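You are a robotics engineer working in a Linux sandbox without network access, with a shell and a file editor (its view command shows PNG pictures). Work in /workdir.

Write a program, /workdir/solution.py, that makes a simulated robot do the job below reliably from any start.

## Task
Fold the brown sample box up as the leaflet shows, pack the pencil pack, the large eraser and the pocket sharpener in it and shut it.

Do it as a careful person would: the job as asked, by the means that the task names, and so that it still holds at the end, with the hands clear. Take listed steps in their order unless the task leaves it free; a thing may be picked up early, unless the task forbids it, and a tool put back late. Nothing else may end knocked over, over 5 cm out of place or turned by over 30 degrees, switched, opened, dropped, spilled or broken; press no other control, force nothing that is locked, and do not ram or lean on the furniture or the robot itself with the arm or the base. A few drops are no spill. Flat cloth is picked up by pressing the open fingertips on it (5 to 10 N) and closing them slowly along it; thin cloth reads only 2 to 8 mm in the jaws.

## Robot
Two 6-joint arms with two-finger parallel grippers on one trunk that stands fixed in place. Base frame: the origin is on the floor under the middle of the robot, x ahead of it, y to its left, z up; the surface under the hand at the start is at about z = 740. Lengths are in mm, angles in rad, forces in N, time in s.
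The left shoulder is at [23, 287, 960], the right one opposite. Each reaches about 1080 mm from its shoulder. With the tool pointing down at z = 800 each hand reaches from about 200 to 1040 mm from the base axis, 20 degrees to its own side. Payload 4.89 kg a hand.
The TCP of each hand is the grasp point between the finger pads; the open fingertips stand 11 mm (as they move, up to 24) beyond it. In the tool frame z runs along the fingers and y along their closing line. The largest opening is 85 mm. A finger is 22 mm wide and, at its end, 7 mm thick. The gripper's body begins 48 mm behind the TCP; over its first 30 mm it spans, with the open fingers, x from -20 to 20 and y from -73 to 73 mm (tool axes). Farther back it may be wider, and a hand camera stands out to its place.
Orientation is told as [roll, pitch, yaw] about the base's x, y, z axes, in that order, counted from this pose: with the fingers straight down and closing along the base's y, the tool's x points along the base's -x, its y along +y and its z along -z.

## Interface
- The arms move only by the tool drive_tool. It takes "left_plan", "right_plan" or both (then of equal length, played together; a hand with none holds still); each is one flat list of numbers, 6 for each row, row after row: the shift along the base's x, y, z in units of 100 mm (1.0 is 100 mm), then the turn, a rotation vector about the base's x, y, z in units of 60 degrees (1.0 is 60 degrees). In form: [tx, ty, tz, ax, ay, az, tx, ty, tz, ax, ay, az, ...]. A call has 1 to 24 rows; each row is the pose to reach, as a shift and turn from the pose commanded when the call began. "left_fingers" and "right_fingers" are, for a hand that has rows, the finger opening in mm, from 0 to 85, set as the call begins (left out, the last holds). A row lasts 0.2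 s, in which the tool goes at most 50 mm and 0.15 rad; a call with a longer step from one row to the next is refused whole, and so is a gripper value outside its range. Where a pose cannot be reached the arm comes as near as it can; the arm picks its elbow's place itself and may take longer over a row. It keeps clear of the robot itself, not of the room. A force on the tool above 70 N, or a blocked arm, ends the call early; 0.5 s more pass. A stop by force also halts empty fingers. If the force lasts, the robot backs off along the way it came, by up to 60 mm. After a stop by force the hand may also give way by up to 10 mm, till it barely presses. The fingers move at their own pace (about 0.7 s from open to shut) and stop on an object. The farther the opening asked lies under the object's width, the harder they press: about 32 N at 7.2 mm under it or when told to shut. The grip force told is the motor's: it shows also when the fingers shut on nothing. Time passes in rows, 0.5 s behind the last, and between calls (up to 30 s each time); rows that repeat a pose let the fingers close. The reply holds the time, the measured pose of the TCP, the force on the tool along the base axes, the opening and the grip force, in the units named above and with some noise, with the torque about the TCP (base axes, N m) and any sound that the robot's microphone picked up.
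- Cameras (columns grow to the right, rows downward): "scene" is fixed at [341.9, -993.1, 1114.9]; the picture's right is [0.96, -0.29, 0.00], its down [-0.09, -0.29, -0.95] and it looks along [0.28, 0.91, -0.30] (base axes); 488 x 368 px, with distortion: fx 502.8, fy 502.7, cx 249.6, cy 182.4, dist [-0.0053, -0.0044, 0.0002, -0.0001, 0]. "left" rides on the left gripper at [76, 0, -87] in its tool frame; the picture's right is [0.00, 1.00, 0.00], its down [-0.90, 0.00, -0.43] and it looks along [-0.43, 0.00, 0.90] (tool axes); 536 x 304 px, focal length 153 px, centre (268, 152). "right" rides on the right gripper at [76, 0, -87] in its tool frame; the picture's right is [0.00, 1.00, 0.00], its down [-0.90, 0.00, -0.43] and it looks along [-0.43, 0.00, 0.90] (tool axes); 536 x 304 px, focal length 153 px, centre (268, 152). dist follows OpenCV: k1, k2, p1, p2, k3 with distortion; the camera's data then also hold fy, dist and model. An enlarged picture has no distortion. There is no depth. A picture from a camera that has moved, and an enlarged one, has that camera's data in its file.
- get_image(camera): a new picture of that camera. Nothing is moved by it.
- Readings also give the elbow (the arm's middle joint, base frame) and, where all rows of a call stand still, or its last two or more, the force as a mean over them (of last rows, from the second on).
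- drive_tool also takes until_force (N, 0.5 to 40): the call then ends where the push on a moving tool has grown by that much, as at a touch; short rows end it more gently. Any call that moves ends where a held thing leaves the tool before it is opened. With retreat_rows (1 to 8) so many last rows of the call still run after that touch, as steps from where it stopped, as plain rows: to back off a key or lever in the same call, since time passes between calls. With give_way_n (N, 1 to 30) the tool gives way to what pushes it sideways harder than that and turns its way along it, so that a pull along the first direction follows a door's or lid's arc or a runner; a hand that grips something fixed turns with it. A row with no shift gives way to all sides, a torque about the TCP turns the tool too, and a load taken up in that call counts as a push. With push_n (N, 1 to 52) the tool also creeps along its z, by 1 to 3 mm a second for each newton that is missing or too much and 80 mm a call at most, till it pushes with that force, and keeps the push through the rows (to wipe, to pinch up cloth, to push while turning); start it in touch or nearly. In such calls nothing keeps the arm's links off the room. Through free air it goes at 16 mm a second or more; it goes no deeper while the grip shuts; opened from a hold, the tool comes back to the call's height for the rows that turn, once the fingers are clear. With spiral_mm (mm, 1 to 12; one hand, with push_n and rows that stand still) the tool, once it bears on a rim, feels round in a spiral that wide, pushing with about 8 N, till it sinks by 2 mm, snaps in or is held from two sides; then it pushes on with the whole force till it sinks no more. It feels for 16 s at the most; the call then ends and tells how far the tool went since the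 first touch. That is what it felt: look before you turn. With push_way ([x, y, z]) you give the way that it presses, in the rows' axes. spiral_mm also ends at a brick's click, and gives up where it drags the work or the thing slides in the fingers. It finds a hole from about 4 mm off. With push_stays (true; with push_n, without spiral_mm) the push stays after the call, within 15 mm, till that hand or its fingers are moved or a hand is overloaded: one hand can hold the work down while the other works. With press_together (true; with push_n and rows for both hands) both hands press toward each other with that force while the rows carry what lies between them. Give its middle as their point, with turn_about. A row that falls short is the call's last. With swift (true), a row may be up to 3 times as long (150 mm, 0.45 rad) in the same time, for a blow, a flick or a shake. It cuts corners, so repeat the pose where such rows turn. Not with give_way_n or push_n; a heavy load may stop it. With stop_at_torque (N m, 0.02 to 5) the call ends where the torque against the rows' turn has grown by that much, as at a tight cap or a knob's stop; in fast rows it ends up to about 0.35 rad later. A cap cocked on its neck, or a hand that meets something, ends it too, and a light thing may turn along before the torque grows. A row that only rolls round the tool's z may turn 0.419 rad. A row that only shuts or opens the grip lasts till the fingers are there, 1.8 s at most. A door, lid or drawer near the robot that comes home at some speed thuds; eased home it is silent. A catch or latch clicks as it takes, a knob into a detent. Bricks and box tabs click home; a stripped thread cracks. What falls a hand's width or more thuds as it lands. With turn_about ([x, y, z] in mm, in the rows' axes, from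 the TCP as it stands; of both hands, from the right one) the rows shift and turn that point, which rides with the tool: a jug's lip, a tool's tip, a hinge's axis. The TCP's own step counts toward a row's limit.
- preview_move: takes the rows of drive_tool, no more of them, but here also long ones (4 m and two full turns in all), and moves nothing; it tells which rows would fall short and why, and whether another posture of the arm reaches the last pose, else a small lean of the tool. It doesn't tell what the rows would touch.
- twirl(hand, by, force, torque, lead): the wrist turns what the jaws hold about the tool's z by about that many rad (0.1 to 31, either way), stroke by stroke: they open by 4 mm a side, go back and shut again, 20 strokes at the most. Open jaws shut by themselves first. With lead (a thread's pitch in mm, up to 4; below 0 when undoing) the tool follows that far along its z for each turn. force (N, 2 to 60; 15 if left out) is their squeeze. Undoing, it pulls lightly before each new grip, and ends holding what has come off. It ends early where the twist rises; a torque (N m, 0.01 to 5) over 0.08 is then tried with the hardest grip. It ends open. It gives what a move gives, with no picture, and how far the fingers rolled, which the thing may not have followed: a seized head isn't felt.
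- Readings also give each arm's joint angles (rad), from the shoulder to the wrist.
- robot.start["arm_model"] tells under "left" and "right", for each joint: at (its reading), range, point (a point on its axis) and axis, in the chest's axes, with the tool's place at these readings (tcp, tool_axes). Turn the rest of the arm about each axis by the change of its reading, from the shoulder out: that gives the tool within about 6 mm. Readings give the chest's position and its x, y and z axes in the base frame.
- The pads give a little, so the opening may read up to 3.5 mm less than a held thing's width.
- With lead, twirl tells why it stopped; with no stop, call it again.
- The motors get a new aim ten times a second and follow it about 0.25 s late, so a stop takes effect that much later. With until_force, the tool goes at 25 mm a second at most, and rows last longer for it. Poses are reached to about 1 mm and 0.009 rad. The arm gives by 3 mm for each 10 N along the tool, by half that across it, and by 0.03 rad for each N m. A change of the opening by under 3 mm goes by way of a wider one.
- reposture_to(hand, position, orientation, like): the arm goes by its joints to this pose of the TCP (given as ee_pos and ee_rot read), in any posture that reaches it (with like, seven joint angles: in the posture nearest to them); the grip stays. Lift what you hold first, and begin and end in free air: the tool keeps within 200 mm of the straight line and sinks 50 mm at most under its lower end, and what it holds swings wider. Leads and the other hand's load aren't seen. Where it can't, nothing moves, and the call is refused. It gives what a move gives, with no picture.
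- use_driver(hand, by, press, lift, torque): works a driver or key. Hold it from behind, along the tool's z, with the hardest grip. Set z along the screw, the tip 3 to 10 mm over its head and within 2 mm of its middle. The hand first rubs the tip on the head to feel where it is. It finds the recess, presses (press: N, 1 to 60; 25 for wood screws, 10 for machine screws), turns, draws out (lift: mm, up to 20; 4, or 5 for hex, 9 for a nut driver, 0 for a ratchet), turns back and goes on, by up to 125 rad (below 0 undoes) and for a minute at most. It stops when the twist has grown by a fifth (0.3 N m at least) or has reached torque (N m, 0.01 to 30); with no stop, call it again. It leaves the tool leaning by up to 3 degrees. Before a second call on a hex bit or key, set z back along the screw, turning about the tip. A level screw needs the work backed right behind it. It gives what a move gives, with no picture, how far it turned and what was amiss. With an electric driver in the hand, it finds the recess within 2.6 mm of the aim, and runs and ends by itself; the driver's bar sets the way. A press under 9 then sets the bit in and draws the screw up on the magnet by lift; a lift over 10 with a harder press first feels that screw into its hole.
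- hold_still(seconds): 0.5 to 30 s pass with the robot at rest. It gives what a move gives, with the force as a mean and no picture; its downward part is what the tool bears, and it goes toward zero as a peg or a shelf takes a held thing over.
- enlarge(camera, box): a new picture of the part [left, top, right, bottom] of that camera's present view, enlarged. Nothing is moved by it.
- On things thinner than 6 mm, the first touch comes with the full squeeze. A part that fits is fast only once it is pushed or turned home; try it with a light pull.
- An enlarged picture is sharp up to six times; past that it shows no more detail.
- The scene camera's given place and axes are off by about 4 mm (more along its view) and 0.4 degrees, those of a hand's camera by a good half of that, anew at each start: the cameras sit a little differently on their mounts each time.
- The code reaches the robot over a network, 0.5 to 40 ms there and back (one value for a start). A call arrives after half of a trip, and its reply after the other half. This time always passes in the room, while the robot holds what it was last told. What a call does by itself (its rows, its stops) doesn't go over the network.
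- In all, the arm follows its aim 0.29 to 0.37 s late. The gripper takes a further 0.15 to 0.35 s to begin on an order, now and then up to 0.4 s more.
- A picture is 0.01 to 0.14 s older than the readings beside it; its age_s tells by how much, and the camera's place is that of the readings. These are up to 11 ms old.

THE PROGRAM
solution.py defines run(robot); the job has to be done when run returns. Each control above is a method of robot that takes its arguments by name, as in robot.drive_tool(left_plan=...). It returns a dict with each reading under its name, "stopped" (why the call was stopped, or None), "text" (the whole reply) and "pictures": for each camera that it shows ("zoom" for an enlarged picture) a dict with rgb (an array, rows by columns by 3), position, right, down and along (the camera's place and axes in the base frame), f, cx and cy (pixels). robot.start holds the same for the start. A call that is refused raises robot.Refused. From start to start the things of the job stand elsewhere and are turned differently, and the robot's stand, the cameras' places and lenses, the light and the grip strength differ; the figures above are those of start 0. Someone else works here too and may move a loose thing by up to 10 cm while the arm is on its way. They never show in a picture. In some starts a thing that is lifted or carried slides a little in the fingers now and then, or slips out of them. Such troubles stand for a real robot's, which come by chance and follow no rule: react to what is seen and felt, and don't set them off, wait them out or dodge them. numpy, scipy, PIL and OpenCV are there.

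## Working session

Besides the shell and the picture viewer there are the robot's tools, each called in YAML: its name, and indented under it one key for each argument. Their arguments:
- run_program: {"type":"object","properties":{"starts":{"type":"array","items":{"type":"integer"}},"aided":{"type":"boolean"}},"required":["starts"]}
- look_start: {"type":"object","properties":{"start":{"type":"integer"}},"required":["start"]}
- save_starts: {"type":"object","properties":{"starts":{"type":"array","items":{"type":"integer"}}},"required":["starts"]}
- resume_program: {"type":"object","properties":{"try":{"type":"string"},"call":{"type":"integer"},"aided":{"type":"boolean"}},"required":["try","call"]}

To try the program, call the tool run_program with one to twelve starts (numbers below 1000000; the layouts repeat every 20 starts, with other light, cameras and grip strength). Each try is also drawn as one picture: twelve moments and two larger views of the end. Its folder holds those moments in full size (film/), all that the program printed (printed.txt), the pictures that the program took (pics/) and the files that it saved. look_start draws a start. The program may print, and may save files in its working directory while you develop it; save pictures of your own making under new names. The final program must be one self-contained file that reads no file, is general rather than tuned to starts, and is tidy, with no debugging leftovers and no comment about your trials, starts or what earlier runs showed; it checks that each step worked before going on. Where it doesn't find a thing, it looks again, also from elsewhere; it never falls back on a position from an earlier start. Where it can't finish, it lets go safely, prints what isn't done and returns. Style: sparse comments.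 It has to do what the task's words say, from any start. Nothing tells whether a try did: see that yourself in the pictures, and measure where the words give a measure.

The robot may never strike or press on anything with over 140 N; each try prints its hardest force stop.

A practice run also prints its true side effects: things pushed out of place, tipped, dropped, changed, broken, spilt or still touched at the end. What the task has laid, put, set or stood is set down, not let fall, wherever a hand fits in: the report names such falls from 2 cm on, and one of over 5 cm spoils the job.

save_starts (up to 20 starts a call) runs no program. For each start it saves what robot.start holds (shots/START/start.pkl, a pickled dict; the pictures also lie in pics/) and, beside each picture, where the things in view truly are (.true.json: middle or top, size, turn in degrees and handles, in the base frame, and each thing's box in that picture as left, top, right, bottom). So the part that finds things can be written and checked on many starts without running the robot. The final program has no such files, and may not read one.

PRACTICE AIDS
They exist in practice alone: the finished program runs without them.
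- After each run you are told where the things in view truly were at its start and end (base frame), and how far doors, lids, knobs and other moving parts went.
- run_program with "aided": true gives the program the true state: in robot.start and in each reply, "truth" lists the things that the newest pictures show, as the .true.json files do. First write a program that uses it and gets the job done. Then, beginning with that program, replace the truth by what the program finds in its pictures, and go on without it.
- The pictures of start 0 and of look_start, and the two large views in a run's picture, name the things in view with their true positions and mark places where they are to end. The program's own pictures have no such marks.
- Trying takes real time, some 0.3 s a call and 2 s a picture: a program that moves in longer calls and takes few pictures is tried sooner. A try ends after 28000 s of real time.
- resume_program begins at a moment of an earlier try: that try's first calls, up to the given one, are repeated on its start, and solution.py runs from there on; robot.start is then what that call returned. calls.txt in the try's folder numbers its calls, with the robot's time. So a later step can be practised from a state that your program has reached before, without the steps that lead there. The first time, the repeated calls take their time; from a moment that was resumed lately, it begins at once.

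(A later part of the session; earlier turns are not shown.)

View /workdir/runs/064_start110/film.png

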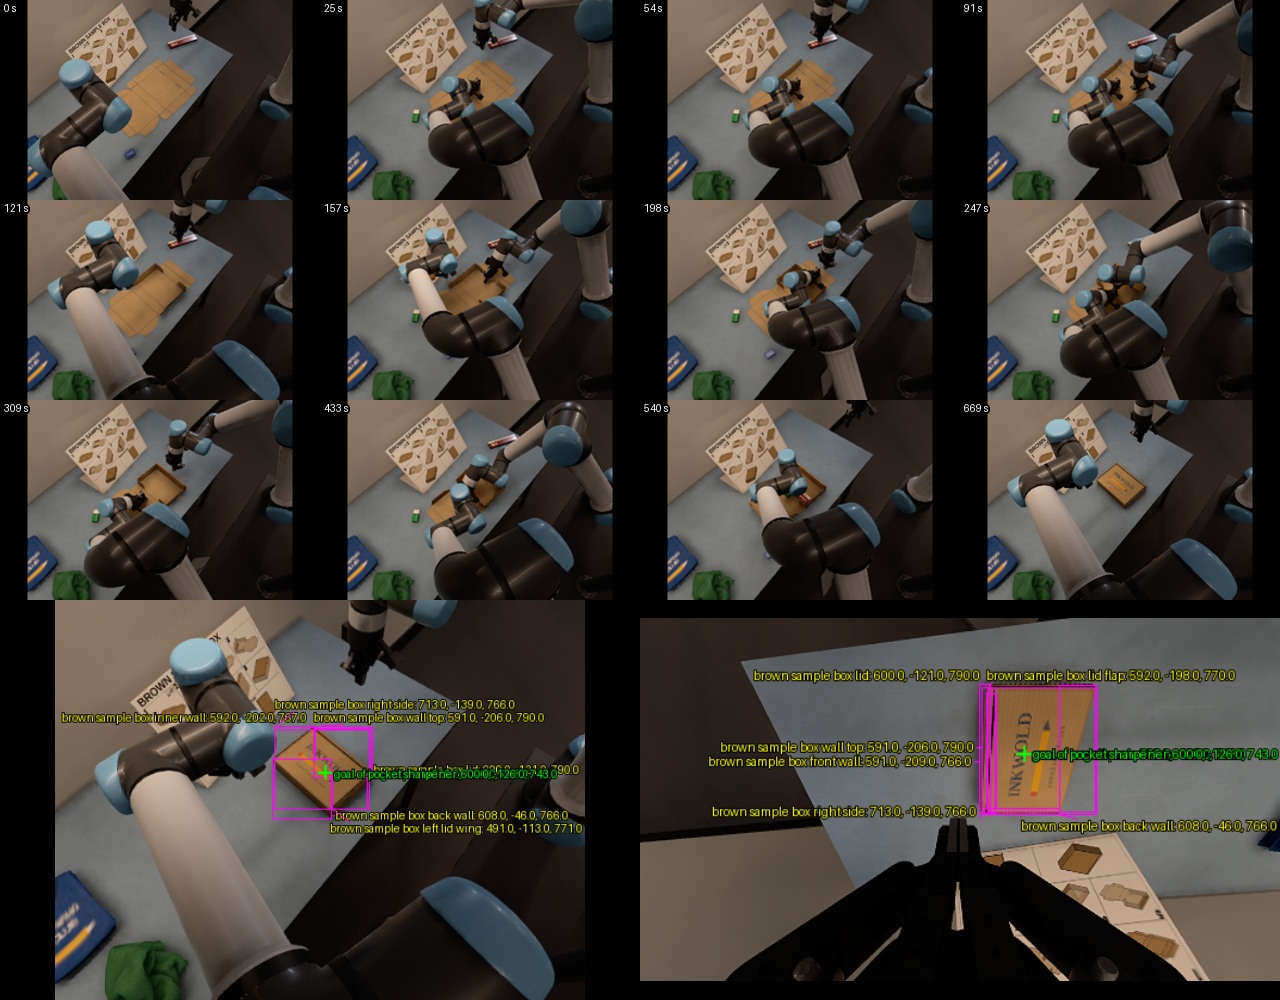

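run_program:
  starts: [112,115,118,106]
  aided: true

```text
start 112: the program ran to its end; ended at 1056 s after 600 calls; force stops 0; side effects: none; picture: runs/065_start112/film.png
truly, at the start (base frame, mm): brown sample box middle [591.0, -71.0, 741.0], turned 10.0 degrees; pencil pack middle [818.0, -377.0, 748.0], turned 23.0 degrees; brown sample box inside top [591.0, -69.0, 743.0], turned 10.0 degrees; large eraser middle [792.0, 254.0, 748.0], turned -87.0 degrees; pocket sharpener middle [571.0, 343.0, 749.0], turned 102.0 degrees; brown sample box right lid wing middle [682.0, 157.0, 741.0], turned to 0.0 degrees (shut 90.0, open 0.0); brown sample box lid flap middle [541.0, 228.0, 741.0], turned to 0.0 degrees (shut 90.0, open 0.0); brown sample box lid middle [557.0, 133.0, 741.0], turned to -0.0 degrees (shut 90.0, open 0.0); brown sample box left front ear middle [473.0, -199.0, 741.0], turned to -0.0 degrees (shut 90.0, open 0.0); brown sample box right back ear middle [710.0, 56.0, 741.0], turned to 0.0 degrees (shut 90.0, open 0.0); brown sample box back wall middle [573.0, 34.0, 741.0], turned to -0.0 degrees (shut 90.0, open 0.0); brown sample box front wall middle [609.0, -175.0, 741.0], turned to -0.0 degrees (shut 90.0, open 0.0); brown sample box wall top middle [613.0, -202.0, 741.0], turned to -0.0 degrees (shut 90.0, open 0.0); brown sample box inner wall middle [618.0, -228.0, 741.0], turned to -0.0 degrees (shut 90.0, open 0.0); brown sample box left side middle [455.0, -94.0, 741.0], turned to 0.0 degrees (shut 90.0, open 0.0); brown sample box left lid wing middle [430.0, 115.0, 741.0], turned to 0.0 degrees (shut 90.0, open 0.0)
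truly, at the end (base frame, mm): brown sample box middle [600.0, -34.0, 741.0], turned 12.0 degrees; pencil pack middle [591.0, 10.0, 751.0], turned 12.0 degrees; brown sample box inside top [599.0, -33.0, 743.0], turned 12.0 degrees; large eraser middle [562.0, -69.0, 751.0], turned -78.0 degrees; pocket sharpener middle [623.0, -48.0, 752.0], turned 102.0 degrees; brown sample box wall top middle [616.0, -111.0, 790.0], turned to 85.4 degrees (shut 90.0, open 0.0); brown sample box lid flap middle [615.0, -104.0, 770.0], turned to 87.1 degrees (shut 90.0, open 0.0); brown sample box front wall middle [617.0, -114.0, 766.0], turned to 89.5 degrees (shut 90.0, open 0.0); brown sample box inner wall middle [616.0, -108.0, 767.0], turned to 94.8 degrees (shut 90.0, open 0.0); brown sample box lid middle [598.0, -28.0, 789.0], turned to 91.6 degrees (shut 90.0, open 0.0); brown sample box right front ear middle [699.0, -93.0, 766.0], turned to 89.6 degrees (shut 90.0, open 0.0); brown sample box left front ear middle [533.0, -129.0, 766.0], turned to 89.6 degrees (shut 90.0, open 0.0); brown sample box back wall middle [582.0, 46.0, 766.0], turned to 88.4 degrees (shut 90.0, open 0.0); brown sample box right lid wing middle [706.0, -8.0, 771.0], turned to 89.8 degrees (shut 90.0, open 0.0); brown sample box left lid wing middle [492.0, -54.0, 771.0], turned to 90.7 degrees (shut 90.0, open 0.0); brown sample box right side middle [712.0, -10.0, 766.0], turned to 89.2 degrees (shut 90.0, open 0.0)
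truly, parts that move: brown sample box right lid wing turns from 90 (shut) to 0 (open) degrees: 0 at the start, 0 to 153.1 on the way, 89.8 at the end; brown sample box lid flap turns from 90 (shut) to 0 (open) degrees: 0 at the start, 0 to 103.5 on the way, 87.1 at the end; brown sample box lid turns from 90 (shut) to 0 (open) degrees: -0 at the start, -1.5 to 91.6 on the way, 91.6 at the end; brown sample box left front ear turns from 90 (shut) to 0 (open) degrees: -0 at the start, -26.7 to 156.4 on the way, 89.6 at the end; brown sample box right back ear turns from 90 (shut) to 0 (open) degrees: 0 at the start, -23.4 to 156.9 on the way, 89.5 at the end; brown sample box back wall turns from 90 (shut) to 0 (open) degrees: -0 at the start, -0.1 to 90.5 on the way, 88.4 at the end; brown sample box front wall turns from 90 (shut) to 0 (open) degrees: -0 at the start, -0.3 to 90.7 on the way, 89.5 at the end; brown sample box wall top turns from 90 (shut) to 0 (open) degrees: -0 at the start, -0 to 85.7 on the way, 85.4 at the end

start 115: the program ran to its end; ended at 748 s after 412 calls; force stops 0; side effects: none; picture: runs/065_start115/film.png
truly, at the start (base frame, mm): brown sample box middle [581.0, 89.0, 741.0], turned -15.0 degrees; pencil pack middle [575.0, -313.0, 748.0], turned 36.0 degrees; brown sample box inside top [581.0, 91.0, 743.0], turned -15.0 degrees; large eraser middle [436.0, 435.0, 748.0], turned -168.0 degrees; pocket sharpener middle [650.0, 533.0, 749.0], turned 177.0 degrees; brown sample box wall top middle [546.0, -40.0, 741.0], turned to -0.0 degrees (shut 90.0, open 0.0); brown sample box inner wall middle [539.0, -66.0, 741.0], turned to -0.0 degrees (shut 90.0, open 0.0); brown sample box front wall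 middle [553.0, -13.0, 741.0], turned to -0.0 degrees (shut 90.0, open 0.0); brown sample box right front ear middle [686.0, -51.0, 741.0], turned to -0.0 degrees (shut 90.0, open 0.0); brown sample box left front ear middle [419.0, 21.0, 741.0], turned to -0.0 degrees (shut 90.0, open 0.0); brown sample box right side middle [714.0, 53.0, 741.0], turned to 0.0 degrees (shut 90.0, open 0.0); brown sample box left lid wing middle [512.0, 324.0, 741.0], turned to 0.0 degrees (shut 90.0, open 0.0); brown sample box left side middle [447.0, 125.0, 741.0], turned to 0.0 degrees (shut 90.0, open 0.0); brown sample box back wall middle [608.0, 191.0, 741.0], turned to -0.0 degrees (shut 90.0, open 0.0); brown sample box left back ear middle [475.0, 227.0, 741.0], turned to 0.0 degrees (shut 90.0, open 0.0); brown sample box lid flap middle [660.0, 381.0, 741.0], turned to 0.0 degrees (shut 90.0, open 0.0)
truly, at the end (base frame, mm): brown sample box middle [582.0, 88.0, 741.0], turned -16.0 degrees; pencil pack middle [594.0, 129.0, 751.0], turned -16.0 degrees; brown sample box inside top [582.0, 90.0, 743.0], turned -16.0 degrees; large eraser middle [532.0, 79.0, 751.0], turned 74.0 degrees; pocket sharpener middle [596.0, 66.0, 752.0], turned 74.0 degrees; brown sample box wall top middle [560.0, 13.0, 790.0], turned to 85.5 degrees (shut 90.0, open 0.0); brown sample box lid flap middle [562.0, 20.0, 770.0], turned to 86.8 degrees (shut 90.0, open 0.0); brown sample box front wall middle [559.0, 9.0, 766.0], turned to 89.5 degrees (shut 90.0, open 0.0); brown sample box inner wall middle [561.0, 16.0, 767.0], turned to 94.8 degrees (shut 90.0, open 0.0); brown sample box lid middle [584.0, 94.0, 789.0], turned to 91.8 degrees (shut 90.0, open 0.0); brown sample box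 left front ear middle [478.0, 36.0, 766.0], turned to 89.6 degrees (shut 90.0, open 0.0); brown sample box right front ear middle [642.0, -11.0, 766.0], turned to 89.6 degrees (shut 90.0, open 0.0); brown sample box back wall middle [605.0, 167.0, 766.0], turned to 88.2 degrees (shut 90.0, open 0.0); brown sample box left lid wing middle [477.0, 122.0, 771.0], turned to 90.0 degrees (shut 90.0, open 0.0); brown sample box right lid wing middle [688.0, 61.0, 771.0], turned to 89.1 degrees (shut 90.0, open 0.0); brown sample box left side middle [472.0, 120.0, 766.0], turned to 89.2 degrees (shut 90.0, open 0.0)
truly, parts that move: brown sample box wall top turns from 90 (shut) to 0 (open) degrees: -0 at the start, -0 to 85.7 on the way, 85.5 at the end; brown sample box inner wall turns from 90 (shut) to 0 (open) degrees: -0 at the start, -0.1 to 126 on the way, 94.8 at the end; brown sample box front wall turns from 90 (shut) to 0 (open) degrees: -0 at the start, -0.3 to 90.7 on the way, 89.5 at the end; brown sample box right front ear turns from 90 (shut) to 0 (open) degrees: -0 at the start, -22.7 to 158.9 on the way, 89.6 at the end; brown sample box left front ear turns from 90 (shut) to 0 (open) degrees: -0 at the start, -23 to 160.2 on the way, 89.6 at the end; brown sample box right side turns from 90 (shut) to 0 (open) degrees: 0 at the start, 0 to 144.3 on the way, 89.2 at the end; brown sample box left lid wing turns from 90 (shut) to 0 (open) degrees: 0 at the start, 0 to 153.2 on the way, 90 at the end; brown sample box left side turns from 90 (shut) to 0 (open) degrees: 0 at the start, 0 to 144.4 on the way, 89.2 at the end

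start 118: the program ran to its end; ended at 878 s after 488 calls; force stops 0; side effects: none; picture: runs/065_start118/film.png
truly, at the start (base frame, mm): brown sample box middle [609.0, -36.0, 741.0], turned 20.0 degrees; pencil pack middle [692.0, -385.0, 748.0], turned 153.0 degrees; brown sample box inside top [608.0, -35.0, 743.0], turned 20.0 degrees; large eraser middle [728.0, 267.0, 748.0], turned 71.0 degrees; pocket sharpener middle [494.0, 348.0, 749.0], turned -141.0 degrees; brown sample box lid flap middle [503.0, 247.0, 741.0], turned to 0.0 degrees (shut 90.0, open 0.0); brown sample box lid middle [537.0, 157.0, 741.0], turned to 0.0 degrees (shut 90.0, open 0.0); brown sample box right lid wing middle [656.0, 204.0, 741.0], turned to 0.0 degrees (shut 90.0, open 0.0); brown sample box back wall middle [572.0, 63.0, 741.0], turned to -0.0 degrees (shut 90.0, open 0.0); brown sample box right back ear middle [701.0, 110.0, 741.0], turned to 0.0 degrees (shut 90.0, open 0.0); brown sample box left lid wing middle [416.0, 115.0, 741.0], turned to 0.0 degrees (shut 90.0, open 0.0); brown sample box left front ear middle [517.0, -185.0, 741.0], turned to -0.0 degrees (shut 90.0, open 0.0); brown sample box left side middle [479.0, -85.0, 741.0], turned to 0.0 degrees (shut 90.0, open 0.0); brown sample box inner wall middle [665.0, -186.0, 741.0], turned to -0.0 degrees (shut 90.0, open 0.0); brown sample box wall top middle [655.0, -161.0, 741.0], turned to -0.0 degrees (shut 90.0, open 0.0); brown sample box front wall middle [646.0, -136.0, 741.0], turned to -0.0 degrees (shut 90.0, open 0.0)
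truly, at the end (base frame, mm): brown sample box middle [611.0, -30.0, 741.0], turned 19.0 degrees; pencil pack middle [604.0, 0.0, 751.0], turned -161.0 degrees; brown sample box inside top [611.0, -28.0, 743.0], turned 19.0 degrees; large eraser middle [576.0, -70.0, 751.0], turned -71.0 degrees; pocket sharpener middle [638.0, -50.0, 752.0], turned 109.0 degrees; brown sample box wall top middle [637.0, -104.0, 790.0], turned to 85.3 degrees (shut 90.0, open 0.0); brown sample box lid flap middle [635.0, -97.0, 770.0], turned to 86.8 degrees (shut 90.0, open 0.0); brown sample box front wall middle [639.0, -107.0, 766.0], turned to 89.5 degrees (shut 90.0, open 0.0); brown sample box inner wall middle [636.0, -101.0, 767.0], turned to 95.0 degrees (shut 90.0, open 0.0); brown sample box lid middle [609.0, -24.0, 789.0], turned to 91.8 degrees (shut 90.0, open 0.0); brown sample box left front ear middle [557.0, -132.0, 766.0], turned to 89.6 degrees (shut 90.0, open 0.0); brown sample box right front ear middle [718.0, -76.0, 766.0], turned to 89.6 degrees (shut 90.0, open 0.0); brown sample box back wall middle [584.0, 48.0, 766.0], turned to 88.2 degrees (shut 90.0, open 0.0); brown sample box left lid wing middle [507.0, -63.0, 771.0], turned to 91.4 degrees (shut 90.0, open 0.0); brown sample box right lid wing middle [713.0, 9.0, 771.0], turned to 90.9 degrees (shut 90.0, open 0.0); brown sample box left side middle [504.0, -68.0, 766.0], turned to 89.2 degrees (shut 90.0, open 0.0)
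truly, parts that move: brown sample box lid flap turns from 90 (shut) to 0 (open) degrees: 0 at the start, 0 to 103.8 on the way, 86.8 at the end; brown sample box lid turns from 90 (shut) to 0 (open) degrees: 0 at the start, -1.3 to 91.8 on the way, 91.8 at the end; brown sample box right lid wing turns from 90 (shut) to 0 (open) degrees: 0 at the start, 0 to 154.8 on the way, 90.9 at the end; brown sample box back wall turns from 90 (shut) to 0 (open) degrees: -0 at the start, -0.5 to 90.6 on the way, 88.2 at the end; brown sample box right back ear turns from 90 (shut) to 0 (open) degrees: 0 at the start, -23 to 156.1 on the way, 89.4 at the end; brown sample box left lid wing turns from 90 (shut) to 0 (open) degrees: 0 at the start, 0 to 155.6 on the way, 91.4 at the end; brown sample box left front ear turns from 90 (shut) to 0 (open) degrees: -0 at the start, -24.1 to 158.1 on the way, 89.6 at the end; brown sample box left side turns from 90 (shut) to 0 (open) degrees: 0 at the start, 0 to 144.8 on the way, 89.2 at the end

start 106: the program ran to its end; ended at 805 s after 460 calls; force stops 0; side effects: none; picture: runs/065_start106/film.png
truly, at the start (base frame, mm): brown sample box middle [465.0, 18.0, 741.0], turned -13.0 degrees; pencil pack middle [594.0, -262.0, 748.0], turned 8.0 degrees; brown sample box inside top [465.0, 19.0, 743.0], turned -13.0 degrees; large eraser middle [379.0, 391.0, 748.0], turned 76.0 degrees; pocket sharpener middle [645.0, 411.0, 749.0], turned -29.0 degrees; brown sample box right side middle [600.0, -14.0, 741.0], turned to 0.0 degrees (shut 90.0, open 0.0); brown sample box right front ear middle [575.0, -118.0, 741.0], turned to -0.0 degrees (shut 90.0, open 0.0); brown sample box right back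 ear middle [623.0, 89.0, 741.0], turned to 0.0 degrees (shut 90.0, open 0.0); brown sample box front wall middle [441.0, -86.0, 741.0], turned to -0.0 degrees (shut 90.0, open 0.0); leaflet middle [819.0, 142.0, 873.0], turned -86.0 degrees; brown sample box wall top middle [435.0, -112.0, 741.0], turned to -0.0 degrees (shut 90.0, open 0.0); brown sample box inner wall middle [429.0, -138.0, 741.0], turned to -0.0 degrees (shut 90.0, open 0.0); brown sample box back wall middle [489.0, 121.0, 741.0], turned to -0.0 degrees (shut 90.0, open 0.0); brown sample box right lid wing middle [637.0, 193.0, 741.0], turned to 0.0 degrees (shut 90.0, open 0.0); brown sample box lid flap middle [533.0, 312.0, 741.0], turned to 0.0 degrees (shut 90.0, open 0.0); brown sample box lid middle [512.0, 218.0, 741.0], turned to 0.0 degrees (shut 90.0, open 0.0)
truly, at the end (base frame, mm): brown sample box middle [469.0, 14.0, 741.0], turned -14.0 degrees; pencil pack middle [476.0, 54.0, 751.0], turned -14.0 degrees; brown sample box inside top [470.0, 16.0, 743.0], turned -14.0 degrees; pocket sharpener middle [482.0, -16.0, 752.0], turned -105.0 degrees; brown sample box wall top middle [450.0, -62.0, 790.0], turned to 87.3 degrees (shut 90.0, open 0.0); brown sample box lid flap middle [452.0, -55.0, 770.0], turned to 86.9 degrees (shut 90.0, open 0.0); brown sample box front wall middle [449.0, -65.0, 766.0], turned to 89.4 degrees (shut 90.0, open 0.0); brown sample box inner wall middle [451.0, -59.0, 766.0], turned to 92.9 degrees (shut 90.0, open 0.0); brown sample box lid middle [471.0, 21.0, 789.0], turned to 91.8 degrees (shut 90.0, open 0.0); brown sample box right front ear middle [533.0, -82.0, 766.0], turned to 89.6 degrees (shut 90.0, open 0.0); brown sample box back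 wall middle [489.0, 94.0, 766.0], turned to 88.3 degrees (shut 90.0, open 0.0); brown sample box right lid wing middle [576.0, -9.0, 771.0], turned to 91.6 degrees (shut 90.0, open 0.0); brown sample box left side middle [358.0, 42.0, 766.0], turned to 89.2 degrees (shut 90.0, open 0.0); brown sample box right side middle [580.0, -13.0, 766.0], turned to 89.2 degrees (shut 90.0, open 0.0); brown sample box right back ear middle [573.0, 69.0, 766.0], turned to 89.4 degrees (shut 90.0, open 0.0); leaflet middle [819.0, 142.0, 873.0], turned -86.0 degrees
truly, parts that move: brown sample box right side turns from 90 (shut) to 0 (open) degrees: 0 at the start, 0 to 145.2 on the way, 89.2 at the end; brown sample box right front ear turns from 90 (shut) to 0 (open) degrees: -0 at the start, -25.1 to 158.9 on the way, 89.6 at the end; brown sample box right back ear turns from 90 (shut) to 0 (open) degrees: 0 at the start, -25 to 158.9 on the way, 89.4 at the end; brown sample box front wall turns from 90 (shut) to 0 (open) degrees: -0 at the start, -0.3 to 90.7 on the way, 89.4 at the end; brown sample box wall top turns from 90 (shut) to 0 (open) degrees: -0 at the start, -0 to 87.7 on the way, 87.3 at the end; brown sample box inner wall turns from 90 (shut) to 0 (open) degrees: -0 at the start, -0.1 to 127.3 on the way, 92.9 at the end; brown sample box back wall turns from 90 (shut) to 0 (open) degrees: -0 at the start, -0.9 to 90.6 on the way, 88.3 at the end; brown sample box right lid wing turns from 90 (shut) to 0 (open) degrees: 0 at the start, 0 to 155.9 on the way, 91.6 at the end
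```

```bash
cd /workdir; grep FAIL runs/065*/log.txt; cat runs/065*/printed.txt | head; for s in 112 118 106; do echo == $s; sed -n '/step 7/,$p' runs/065_start$s/log.txt | grep -E "===|DROP|block|look|FAIL|drag|draw_back" | cut -c1-170 | grep -v "^#" | grep -v "look " ; done; grep -A1 "step 10" runs/065*/log.txt | cut -c1-200; grep "look" runs/065_start112/log.txt | tail -5
```

```text
runs/065_start112/log.txt:FAIL Stuck('the pencil pack cannot be gripped')
== 112
=== step 7 pack ('pencil pack',) call 257
   block pencil pack right ('172.2,-336.8', 23, (195, 47, 17), 0) err -0.8,-0.6,8.0 0
   block pencil pack right ('173.2,-336.2', 24, (195, 47, 17), 0) err -1.9,-0.9,8.0 -0
   DROPPED
   block pencil pack right ('47.9,-38.2', 11, (195, 47, 17), 3) err -5.9,-12.2,58.0 0
   block pencil pack right ('36.2,-48.9', 10, (195, 47, 17), 3) err 6.0,-1.7,58.0 1
   block pencil pack right ('43.4,-43.9', 12, (195, 47, 17), 3) err -4.2,-2.8,38.0 -1
   block pencil pack right ('42.1,-42.6', 12, (195, 47, 17), 3) err -3.7,-2.2,38.0 -1
   block pencil pack right ('41.7,-43.2', 12, (195, 47, 17), 3) err -3.4,-1.7,38.0 -0
   block pencil pack right ('42.0,-43.1', 12, (195, 47, 17), 3) err -3.9,-1.5,38.0 -0
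   block pencil pack right ('41.6,-42.8', 12, (195, 47, 17), 3) err -3.6,-1.8,38.0 -0
   block pencil pack right ('41.8,-43.1', 12, (195, 47, 17), 3) err -3.6,-1.7,38.0 -0
   block pencil pack right ('40.8,-41.9', 11, (195, 47, 17), 3) err -3.4,-1.8,37.0 0
   block pencil pack right ('41.3,-40.9', 12, (195, 47, 17), 3) err -4.0,-2.7,37.0 -1
   block pencil pack right ('40.6,-41.2', 12, (195, 47, 17), 3) err -3.4,-2.5,37.0 -1
   block pencil pack right ('41.3,-41.5', 12, (195, 47, 17), 3) err -4.1,-2.3,37.0 -0
   block pencil pack right ('41.3,-41.3', 12, (195, 47, 17), 3) err -3.9,-2.4,37.0 -0
   block pencil pack right ('39.0,-38.2', 12, (195, 47, 17), 3) err -3.4,-3.1,37.0 -2
   block pencil pack right ('39.3,-39.4', 12, (195, 47, 17), 3) err -3.6,-2.0,37.0 -0
FAIL Stuck('the pencil pack cannot be gripped')
   DROPS []
=== step 7 pack ('pencil pack',) call 358
   block pencil pack right ('39.1,-38.7', 12, (195, 47, 17), 3) err -3.4,-2.0,37.0 -2
   block pencil pack right ('36.9,-35.6', 13, (195, 47, 17), 3) err -3.8,-2.9,37.0 -2
   block pencil pack right ('35.0,-33.8', 13, (195, 47, 17), 3) err -3.1,-2.4,37.0 -2
   block pencil pack right ('35.4,-34.1', 14, (195, 47, 17), 3) err -3.4,-2.2,37.0 -2
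   block pencil pack right ('35.4,-34.4', 12, (195, 47, 17), 3) err -3.4,-1.6,37.0 -2
   block pencil pack right ('34.9,-33.7', 13, (195, 47, 17), 3) err -3.0,-2.3,37.0 -2
   block pencil pack right ('35.2,-34.8', 12, (195, 47, 17), 3) err -3.5,-1.6,37.0 -2
   block pencil pack right ('34.7,-31.5', 14, (195, 47, 17), 3) err -3.2,-3.3,36.0 -2
   block pencil pack right ('35.1,-32.2', 13, (195, 47, 17), 3) err -3.5,-2.6,36.0 -2
   block pencil pack right ('34.8,-34.0', 12, (195, 47, 17), 3) err -3.4,-1.3,36.0 -0
   block pencil pack right ('34.4,-32.8', 13, (195, 47, 17), 3) err -3.2,-2.4,36.0 -2
   block pencil pack right ('34.1,-32.7', 12, (195, 47, 17), 3) err -2.9,-2.3,36.0 -2
   block pencil pack right ('33.8,-30.5', 13, (195, 47, 17), 3) err -3.3,-2.7,36.0 -1
   block pencil pack right ('32.7,-30.7', 13, (195, 47, 17), 3) err -2.2,-2.6,36.0 -1
   block pencil pack right ('-0.1,42.9', 12, (195, 47, 17), 3) err -1.3,-0.8,11.0 0
   DROPS [220.  -5.]
=== step 8 pack ('eraser',) call 446
   block eraser left ('249.4,239.8', 93, (68, 31, 17), 0) err -1.2,0.3,8.0 0
   block eraser left ('248.8,239.4', 94, (68, 31, 17), 0) err -0.7,-0.3,8.0 -0
   DROPPED
   block eraser left ('187.4,221.0', 116, (68, 31, 17), 0) err -1.3,-0.8,8.0 -12
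   block eraser left ('188.4,219.8', 104, (68, 31, 17), 0) err 0.2,-0.1,8.0 0
   block eraser left ('188.4,219.6', 104, (68, 31, 17), 0) err 0.4,-0.1,8.0 0
   DROPPED
   block eraser left ('-33.7,5.3', 103, (68, 31, 17), 20) err -12.5,0.8,21.0 1
   block eraser left ('-33.7,2.2', 103, (68, 31, 17), 20) err -9.5,0.7,21.0 1
   block eraser left ('-34.4,1.5', 103, (68, 31, 17), 20) err -8.8,0.1,21.0 1
   block eraser left ('-45.5,-31.0', 104, (68, 31, 17), 3) err 2.5,-0.6,11.0 -2
   DROPS [203. 102.]
=== step 9 pack ('sharpener',) call 504
   block sharpener left ('51.8,373.2', 102, (48, 32, 18), 0) err -0.8,0.0,9.0 0
   block sharpener left ('52.1,372.9', 103, (48, 32, 18), 0) err -0.5,0.3,9.0 -1
   DROPPED
   block sharpener left ('10.6,190.8', 101, (48, 32, 18), 24) err 1.2,0.1,35.0 -2
   block sharpener left ('10.9,191.0', 100, (48, 32, 18), 24) err 1.0,0.4,35.0 -0
   block sharpener left ('10.6,191.0', 100, (48, 32, 18), 24) err 1.0,0.0,35.0 -0
   DROPPED
   block sharpener left ('5.8,101.2', 100, (48, 32, 18), 7) err 2.3,1.9,17.0 0
   block sharpener left ('3.7,102.6', 100, (48, 32, 18), 7) err 1.0,-0.3,17.0 0
   block sharpener left ('3.6,100.7', 99, (48, 32, 18), 7) err 2.9,-0.2,17.0 1
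   block sharpener left ('19.8,-19.9', 103, (48, 32, 18), 3) err 0.5,0.3,12.0 -1
=== step 10 shut () call 561
== 118
=== step 7 pack ('pencil pack',) call 259
   block pencil pack right ('-35.8,-354.6', 153, (195, 47, 17), 0) err -1.1,-1.3,8.0 0
   block pencil pack right ('-34.5,-354.5', 153, (195, 47, 17), 0) err -0.3,-0.3,8.0 0
   DROPPED
   block pencil pack right ('1.3,-34.1', 22, (195, 47, 17), 3) err 1.1,0.7,11.0 -0
   block pencil pack right ('1.7,-33.7', 21, (195, 47, 17), 3) err 0.6,0.3,11.0 0
   block pencil pack right ('2.3,-32.7', 21, (195, 47, 17), 3) err 0.2,0.7,11.0 0
   block pencil pack right ('1.8,-31.3', 21, (195, 47, 17), 3) err 0.9,0.8,11.0 0
   block pencil pack right ('2.6,-31.5', 21, (195, 47, 17), 3) err 0.1,1.0,11.0 0
   block pencil pack right ('1.0,41.6', 20, (195, 47, 17), 3) err 0.5,0.4,11.0 0
   DROPS [173.  33.]
=== step 8 pack ('eraser',) call 314
   block eraser left ('208.3,241.0', 71, (68, 31, 17), 0) err 0.6,-0.4,8.0 0
   block eraser left ('208.9,241.1', 71, (68, 31, 17), 0) err 0.2,-0.0,8.0 0
   DROPPED
   block eraser left None [683.0, 151.0, 774.0]
   block eraser left None [683.0, 151.0, 774.0]
   block eraser left None [683.0, 151.0, 774.0]
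   block eraser left None [683.0, 151.0, 774.0]
   block eraser right ('152.3,175.5', 85, (68, 31, 17), 0) err -37.0,9.5,34.0 -41
   block eraser left ('129.2,145.5', 131, (31, 17, 68), 0) err 0.3,0.6,34.0 -87
   block eraser left ('165.5,162.3', 43, (68, 31, 17), 0) err -0.2,0.4,8.0 1
   block eraser left ('165.3,162.3', 43, (68, 31, 17), 0) err 0.1,0.3,8.0 1
   DROPPED
   block eraser left ('-9.5,37.3', 109, (68, 31, 17), 20) err -2.4,-0.2,28.0 -1
   block eraser left ('-9.6,34.6', 105, (68, 31, 17), 20) err 0.3,-0.2,28.0 3
   block eraser left ('-10.3,35.5', 109, (68, 31, 17), 20) err -0.7,-0.9,28.0 -1
   block eraser left ('-46.1,-25.6', 110, (68, 31, 17), 3) err 2.9,-1.1,11.0 0
   DROPS [140.  61.]
=== step 9 pack ('sharpener',) call 391
   block sharpener left ('12.5,393.0', 40, (48, 32, 18), 0) err 0.7,-0.1,9.0 -0
   block sharpener left ('12.6,392.5', 40, (48, 32, 18), 0) err 0.7,0.4,9.0 -0
   DROPPED
   block sharpener left ('0.6,130.3', 105, (48, 32, 18), 16) err 2.1,0.6,26.0 5
   block sharpener left ('-0.4,131.2', 110, (48, 32, 18), 15) err 1.2,-0.6,26.0 0
   block sharpener left ('-0.6,131.9', 109, (48, 32, 18), 15) err 0.6,-0.8,26.0 1
   DROPPED
   block sharpener left ('-2.1,76.0', 104, (48, 32, 18), 20) err -1.5,-2.4,26.0 6
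   block sharpener left ('-1.3,73.3', 110, (48, 32, 18), 20) err 1.0,-1.6,26.0 0
   block sharpener left ('-1.1,73.9', 109, (48, 32, 18), 20) err 0.3,-1.3,26.0 1
   block sharpener left ('19.4,-30.3', 109, (48, 32, 18), 3) err 0.4,-1.2,12.0 0
=== step 10 shut () call 448
== 106
=== step 7 pack ('pencil pack',) call 264
   block pencil pack right ('188.1,-239.1', 8, (195, 47, 17), 0) err 1.3,0.3,8.0 0
   block pencil pack right ('188.3,-238.6', 8, (195, 47, 17), 0) err 0.8,-0.2,8.0 -0
   DROPPED
   block pencil pack right ('72.0,-59.2', -5, (195, 47, 17), 52) err -2.2,1.4,59.0 -1
   block pencil pack right ('70.2,-58.7', -6, (195, 47, 17), 52) err -0.5,0.6,59.0 -0
   block pencil pack right ('70.5,-58.2', -6, (195, 47, 17), 52) err -0.8,0.1,59.0 -0
   block pencil pack right ('-2.2,41.1', 166, (195, 47, 17), 3) err 0.7,0.8,11.0 0
   DROPS [328.  86.]
=== step 8 pack ('eraser',) call 302
   block eraser left ('-177.8,344.4', 76, (68, 31, 17), 0) err -0.3,-0.3,8.0 0
   block eraser left ('-177.2,344.9', 77, (68, 31, 17), 0) err -0.8,0.3,8.0 -1
   DROPPED
   block eraser left ('-164.8,327.4', 76, (68, 31, 17), 0) err -2.0,1.2,8.0 -0
   block eraser left ('-165.6,325.1', 76, (68, 31, 17), 0) err 0.3,0.3,8.0 0
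   block eraser left ('-166.0,326.9', 75, (68, 31, 17), 0) err -1.5,-0.2,8.0 1
   DROPPED
   block eraser left None [488.0, 98.0, 765.0]
   block eraser left None [488.0, 98.0, 765.0]
   block eraser left ('-3.0,87.3', 77, (68, 31, 17), 20) err -2.2,-1.5,25.0 1
   block eraser left ('-1.7,84.9', 78, (68, 31, 17), 20) err 0.2,-0.2,25.0 -0
   block eraser left ('-2.0,85.5', 78, (68, 31, 17), 20) err -0.4,-0.5,25.0 0
   block eraser left ('-43.2,-21.4', 76, (68, 31, 17), 3) err -1.9,0.1,11.0 0
   DROPS [239.  80.]
=== step 9 pack ('sharpener',) call 365
   block sharpener left ('75.3,426.8', 152, (48, 32, 18), 0) err 0.6,-0.4,9.0 -0
   block sharpener left ('74.4,426.3', 151, (48, 32, 18), 0) err -0.1,-1.1,9.0 0
   DROPPED
   block sharpener left ('26.7,240.3', 106, (48, 32, 18), 9) err 0.7,1.4,19.0 0
   block sharpener left ('25.1,240.1', 106, (48, 32, 18), 9) err -0.0,-0.1,19.0 0
   block sharpener left ('25.3,239.6', 106, (48, 32, 18), 9) err 0.6,-0.2,19.0 0
   DROPPED
   block sharpener left ('2.0,87.6', 81, (48, 32, 18), 20) err -4.1,-0.1,23.0 -9
   block sharpener left ('1.2,84.5', 74, (48, 32, 18), 20) err -0.9,-1.3,23.0 -2
   block sharpener left ('1.2,84.2', 74, (48, 32, 18), 20) err -0.5,-1.2,23.0 -2
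   block sharpener left ('19.2,-26.8', 75, (48, 32, 18), 3) err 0.3,-0.5,12.0 0
=== step 10 shut () call 421
runs/065_start106/log.txt:=== step 10 shut () call 421
runs/065_start106/log.txt-#422 t740 swing_lid:1279<shut:1307  L(-2.2,240.4,269.6)F(0,0,-0) R(-38.4,-330.8,270.2)F(0,1,-0) B+0.2,-0.1,+0.1 
--
runs/065_start112/log.txt:=== step 10 shut () call 561
runs/065_start112/log.txt-#562 t989 swing_lid:1279<shut:1307  L(0.2,240.9,270.6)F(0,-1,-0) R(-41.2,-329.4,269.7)F(0,0,1) B-0.4,-1.8,-0.2 
--
runs/065_start115/log.txt:=== step 10 shut () call 371
runs/065_start115/log.txt-#372 t679 swing_lid:1279<shut:1307  L(-0.3,238.8,270.6)F(0,0,-1) R(-40.2,-329.5,270.9)F(-0,-0,0) B+0.3,-0.4,+0.3 
--
runs/065_start118/log.txt:=== step 10 shut () call 448
runs/065_start118/log.txt-#449 t808 swing_lid:1279<shut:1307  L(0.7,240.9,269.9)F(1,0,-0) R(-40.0,-328.9,269.9)F(0,-0,-0) B+1.6,-0.8,+0.1 
   look left B-0.4,-1.8,-0.2 bw=12 fw=90 iw=97 lbe=89 lfe=90 llw=91 lid=-1 lf=56 rbe=90 rlw=90 wt=82
#567 t998 to_lookout:688<look:702  L(-0.2,241.1,270.8)F(0,-0,0) r(-0.7,-74.1,55.7)F(-3,1,17) B-0.4,-1.8,-0.2 
   look left B-0.7,-1.9,-0.2 bw=12 fw=89 iw=97 lbe=89 lfe=90 ls=89 lf=56 rbe=90 rfe=90 rs=89 wt=82
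#597 t1054 to_lookout:688<shut:1317  R(0.4,-130.3,269.5)F(-1,-0,-0) B+0.3,-2.1,-0.2 
#599 t1056 to_lookout:688<shut:1320  L(0.1,239.0,270.5)F(0,0,0) B-0.9,-0.4,-0.3 
```

```bash
cd /workdir; sed -n '/step 7/,/FAIL/p' runs/065_start112/log.txt | sed -n '14,75p' | cut -c1-190; for d in runs/0[45]*_start* runs/064*; do n=$(grep -c "carry:" $d/log.txt 2>/dev/null); m=$(grep -c DROPPED $d/log.txt 2>/dev/null); s=$(grep -ciE "left the|leaves|slip|slid|thud" $d/log.txt 2>/dev/null); [ "$n" -gt 0 ] && [ "$m" -eq 0 ] && echo -n "$(basename $d):$n/$s "; done
```

```text
   DROPPED
#270 t490 carry:1223<pack:1247  R(43.5,-54.3,105.1)F(-1,0,0)w62.7 B-0.4,-2.5,+0.5 
#271 t493 carry:1223<pack:1247  R(43.5,-54.1,105.2)F(-1,0,-1) B-0.4,-2.5,+0.5 
#273 t495 lift:585<pack:1253  R(43.6,-54.4,135.5)F(-0,-1,-1) B-0.4,-2.5,+0.5 
#274 t497 pack:1254<pack:1475  R(43.6,-54.4,135.4)F(0,0,1) B-0.4,-2.5,+0.5 
#275 t499 to_lookout:688<look:702  R(0.3,-129.9,270.5)F(1,0,-0) B-0.4,-2.5,+0.5 
   fit #276 share 0.95 moved 0.7,-1.0,0.2 back:12 wing1:91 wing-1:93 flap:58
   look right B-1.1,-1.5,+0.3 fw=90 iw=97 lfe=90 llw=91 ls=89 lf=56 rfe=90 rlw=90 rs=89 wt=82
   block pencil pack right ('47.9,-38.2', 11, (195, 47, 17), 3) err -5.9,-12.2,58.0 0
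#278 t502 arrive:549<pick:1160  R(47.8,-38.8,135.4)F(0,0,-1) B-1.1,-1.5,+0.3 
   block pencil pack right ('36.2,-48.9', 10, (195, 47, 17), 3) err 6.0,-1.7,58.0 1
#280 t504 drag:1129<pick:1166  R(16.6,-49.5,114.6)F(0,-0,0) B-1.1,-1.5,+0.3 
#281 t507 drag:1130<pick:1166 STOP R(16.3,-48.7,66.6)F(0,1,2) B-1.1,-1.5,+0.3 
#282 t510 drag:1131<pick:1166  R(16.3,-14.2,50.2)F(-0,0,0) B-0.1,-1.6,+0.3 
#283 t511 drag:1132<pick:1166  R(15.9,-14.5,110.5)F(0,0,0) B-0.1,-1.6,+0.3 
#284 t513 to_lookout:688<look:702  R(0.4,-130.7,270.3)F(-0,-1,1) B-0.1,-1.6,+0.3 
   fit #285 share 0.94 moved 0.4,-0.2,0.0 back:12 wing1:91 wing-1:91 flap:58
   look right B-0.5,-1.4,+0.2 fw=90 iw=97 lfe=90 llw=91 ls=89 lf=56 rfe=90 rlw=90 rs=89 wt=82
#286 t516 arrive:549<pick:1160  R(14.9,-49.2,135.9)F(-0,1,-0) B-0.5,-1.4,+0.2 
   block pencil pack right ('43.4,-43.9', 12, (195, 47, 17), 3) err -4.2,-2.8,38.0 -1
#288 t518 drag:1129<pick:1166  R(22.5,-44.3,115.7)F(0,1,0) B-0.5,-1.4,+0.2 
#289 t522 drag:1130<pick:1166 STOP R(23.6,-44.2,45.1)F(0,-0,1) B-0.5,-1.4,+0.2 
#290 t525 drag:1131<pick:1166  R(22.4,-9.5,43.8)F(1,1,5) B+1.5,+4.3,+0.2 bw=14 
#291 t526 drag:1132<pick:1166  R(21.7,-9.5,102.4)F(-1,-0,-1) B+1.5,+4.3,+0.2 
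#292 t528 to_lookout:688<look:702  R(-0.2,-130.5,267.8)F(-1,0,-1) B+1.5,+4.3,+0.2 
   fit #293 share 0.94 moved 2.1,5.8,0.2 back:14 wing1:90 wing-1:91 flap:59
   look right B-0.6,-1.5,-0.0 fw=89 iw=97 lfe=90 llw=91 ls=89 lid=-1 lf=56 rfe=90 rlw=90 rs=89 wt=82
#294 t531 arrive:549<pick:1160  R(40.5,-49.9,133.5)F(-0,-0,0) B-0.6,-1.5,-0.0 
   block pencil pack right ('42.1,-42.6', 12, (195, 47, 17), 3) err -3.7,-2.2,38.0 -1
#296 t532 arrive:549<pick:1169  R(22.1,-42.9,124.4)F(1,0,0)w61.1 B-0.6,-1.5,-0.0 
#297 t535 pick:1170<carry:1210  R(22.2,-44.2,72.6)F(-1,1,0)w60.5 B-0.6,-1.5,-0.0 
   block pencil pack right ('41.7,-43.2', 12, (195, 47, 17), 3) err -3.4,-1.7,38.0 -0
#299 t538 grasp:1137<pick:1176 STOP R(21.9,-43.3,46.4)F(-0,0,2)w61.1 B-0.6,-1.5,-0.0 
#300 t540 pick:1180<carry:1210  R(22.1,-44.0,124.9)F(-0,1,0)w61.1 B-0.6,-1.5,-0.0 
#301 t541 to_lookout:688<look:702  R(-0.1,-130.9,268.9)F(-0,0,0)w61.1 B-0.6,-1.5,-0.0 
   fit #302 share 0.95 moved 0.2,-0.3,0.0 back:14 wing1:91 wing-1:91 flap:59
   look right B-0.9,-1.2,-0.1 fw=89 iw=97 lfe=90 llw=91 ls=89 lid=-1 lf=56 rfe=90 rlw=90 rs=89 wt=82
#303 t544 arrive:549<pick:1160  R(42.5,-41.4,134.3)F(-0,1,-0) B-0.9,-1.2,-0.1 
   block pencil pack right ('42.0,-43.1', 12, (195, 47, 17), 3) err -3.9,-1.5,38.0 -0
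#305 t546 arrive:549<pick:1169  R(42.4,-42.8,124.5)F(-1,-1,1)w60.9 B-0.9,-1.2,-0.1 
#306 t549 pick:1170<carry:1210  R(41.6,-42.8,72.9)F(1,-0,0)w60.9 B-0.9,-1.2,-0.1 
   block pencil pack right ('41.6,-42.8', 12, (195, 47, 17), 3) err -3.6,-1.8,38.0 -0
#308 t551 grasp:1137<pick:1176 STOP R(42.6,-43.4,46.2)F(1,1,2)w61.0 B-0.9,-1.2,-0.1 
#309 t553 pick:1180<carry:1210  R(41.5,-43.2,125.4)F(-0,-1,0)w61.0 B-0.9,-1.2,-0.1 
#310 t555 to_lookout:688<look:702  R(-0.4,-130.2,269.6)F(-0,0,0)w61.0 B-0.9,-1.2,-0.1 
   fit #311 share 0.96 moved -0.1,0.3,0.0 back:14 wing1:91 wing-1:91 flap:59
   look right B-0.8,-1.5,-0.1 fw=89 iw=97 lfe=90 llw=91 ls=89 lid=-1 lf=56 rfe=90 rlw=90 rs=89 wt=82
#312 t558 arrive:549<pick:1160  R(42.3,-43.4,134.8)F(1,-0,0) B-0.8,-1.5,-0.1 
   block pencil pack right ('41.8,-43.1', 12, (195, 47, 17), 3) err -3.6,-1.7,38.0 -0
#314 t559 drag:1129<pick:1166  R(41.9,-43.4,115.6)F(0,0,0) B-0.8,-1.5,-0.1 
#315 t563 drag:1130<pick:1166 STOP R(41.5,-42.9,50.3)F(-0,-0,1) B-0.8,-1.5,-0.1 
#316 t566 drag:1131<pick:1166  R(40.5,-8.2,47.3)F(1,1,0) B+0.3,+4.4,-0.1 
#317 t568 drag:1132<pick:1166  R(40.1,-8.3,108.2)F(-1,-1,-1) B+0.3,+4.4,-0.1 
#318 t570 to_lookout:688<look:702  R(-0.2,-130.1,269.7)F(1,-0,-0) B+0.3,+4.4,-0.1 
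   fit #319 share 0.94 moved 1.8,5.4,0.4 back:15 wing1:90 wing-1:93 flap:58
   look right B-1.5,-1.0,-0.5 fw=89 iw=97 lfe=90 llw=91 ls=89 lid=-1 lf=56 rfe=90 rlw=90 rs=89 wt=82
#320 t572 arrive:549<pick:1160  R(39.6,-47.1,134.4)F(0,-0,-0) B-1.5,-1.0,-0.5 
   block pencil pack right ('40.8,-41.9', 11, (195, 47, 17), 3) err -3.4,-1.8,37.0 0
#322 t574 arrive:549<pick:1169  R(41.2,-41.3,124.4)F(-0,-0,0)w61.2 B-1.5,-1.0,-0.5 
#323 t577 pick:1170<carry:1210  R(40.1,-43.0,72.6)F(1,0,-1)w61.2 B-1.5,-1.0,-0.5 
   block pencil pack right ('41.3,-40.9', 12, (195, 47, 17), 3) err -4.0,-2.7,37.0 -1
#325 t579 grasp:1137<pick:1176 STOP R(41.1,-42.9,45.9)F(0,1,3)w61.5 B-1.5,-1.0,-0.5 
044_start5:27/0 045_start5:20/0 047_start20:30/0 047_start24:33/0 047_start27:30/0 048_start15:27/0 048_start2:27/0 048_start3:27/0 048_start9:27/0 053_start41:18/0 053_start43:27/0 053_start46:27/0 053_start48:18/0 054_start10:34/0 054_start11:34/0 054_start12:27/0 054_start13:34/0 054_start14:33/1 054_start16:27/0 054_start17:27/0 054_start18:27/0 056_start19:18/0 056_start61:18/0 056_start67:18/0 056_start68:18/0 064_start103:21/0 064_start107:21/0 064_start109:21/0 064_start110:21/0 bash: [: : integer expected
bash: [: : integer expected
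```

```bash
cd /workdir; dev/B final; wc solution.py; awk 'length>120{print NR": "length}' solution.py; python3 -m pyflakes solution.py 2>&1 | head; python3 - <<'E'
import ast,re,collections
s=open('/workdir/solution.py').read(); t=ast.parse(s)
words=collections.Counter(re.findall(r'[A-Za-z_]\w*',s))
for n in ast.walk(t):
    if isinstance(n,(ast.FunctionDef,ast.ClassDef)) and words[n.name]<2: print('unused def',n.name)
    if isinstance(n,ast.FunctionDef):
        loads={x.id for x in ast.walk(n) if isinstance(x,ast.Name) and isinstance(x.ctx,ast.Load)}
        stores={x.id for x in ast.walk(n) if isinstance(x,ast.Name) and isinstance(x.ctx,ast.Store)}|{a.arg for a in n.args.args}
        u=stores-loads-{'_','self'}
        if u: print(n.name,'unused',u)
for n in t.body:
    if isinstance(n,ast.Assign):
        for x in ast.walk(n.targets[0]):
            if isinstance(x,ast.Name) and words[x.id]<2: print('unused const',x.id)
attrs=collections.Counter(x.attr for x in ast.walk(t) if isinstance(x,ast.Attribute) and isinstance(x.ctx,ast.Load))
for x in ast.walk(t):
    if isinstance(x,ast.Attribute) and isinstance(x.ctx,ast.Store) and not attrs[x.attr]: print('unused attr',x.attr)
E
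grep -n "#" solution.py; grep -nE "open\(|pickle|truth|print\(" solution.py; grep -n -B3 -A2 "# -* packing" solution.py
```

```text
 1371  7824 66265 solution.py
731: 122
787: 121
1061: 122
1070: 122
1085: 123
1297: 123
python3.13: No module named pyflakes
unused def run
20:# ---------------------------------------------------------------- geometry
84:# ---------------------------------------------------------------- the card
152:# ---------------------------------------------------------------- seeing the box
349:# ---------------------------------------------------------------- seeing the things
388:    # Print, glare and white parts have no colour: they count where they lie in or on the blob.
456:# ---------------------------------------------------------------- moving the arms
517:                # A stop makes both hands give way, also one that holds the box down.
588:# ---------------------------------------------------------------- the job
649:    # ------------------------------------------------------------ looking
756:    # ------------------------------------------------------------ holding and creasing
852:    # ------------------------------------------------------------ the leaflet's steps
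885:                # Folding the ears drags their side outward; the front wall needs it upright.
913:        # With the wall's top strip held, the inner wall's crease gives first and stays the weakest.
1034:        # The flap stays springy: its push against the front wall is what keeps the lid shut.
1040:    # ------------------------------------------------------------ packing
1231:        # It met a wall: back to where it lay, for a fresh look and a fresh grip.
1262:    # ------------------------------------------------------------ shutting
1251:                print(f'The {name} is left in the box as it lies: {trouble}.')
1369:            print(f'Stopped: {trouble}. Not done:', '; '.join(name for name, _ in steps[number:]))
1037-        self.to_lookout(RIGHT)
1038-        self.look(LEFT)
1039-
1040:    # ------------------------------------------------------------ packing
1041-
1042-    def floor_at(self, x, y):
```

```bash
cd /workdir; for n in 731 787 1061 1070 1085 1297; do sed -n "${n}p" solution.py; done
```

```text
                self.arms.together({hand: [Frame(*spot, 0).tip((0, 0, 330))] for hand, spot in zip(HANDS, spots)}, wait=1)
        return lambda distance, height: self.box.tip(vec(*crease, height) + out * (distance + HALF_FINGER), tilt, corner)
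        return np.vstack([np.linspace(a, b, 25) for outline in outlines for a, b in zip(outline, np.roll(outline, 1, 0))])
        for camera, spot in ((hand, None), (hand, 0), (hand, 1), (hand, 3), (other(hand), 0), ('scene', None), (hand, 2)):
        return np.abs(corners[:, 0]).min() < 115 and corners[:, 1].min() < FLAP_Y + 30 and corners[:, 1].max() > FLAP_Y + 8
        arms.go(RIGHT, (place + 10 * UP, axes), self.box.tip((0, -125, 65), rot_x(60)), tucker(-125, 80), tucker(-102, 82))
```

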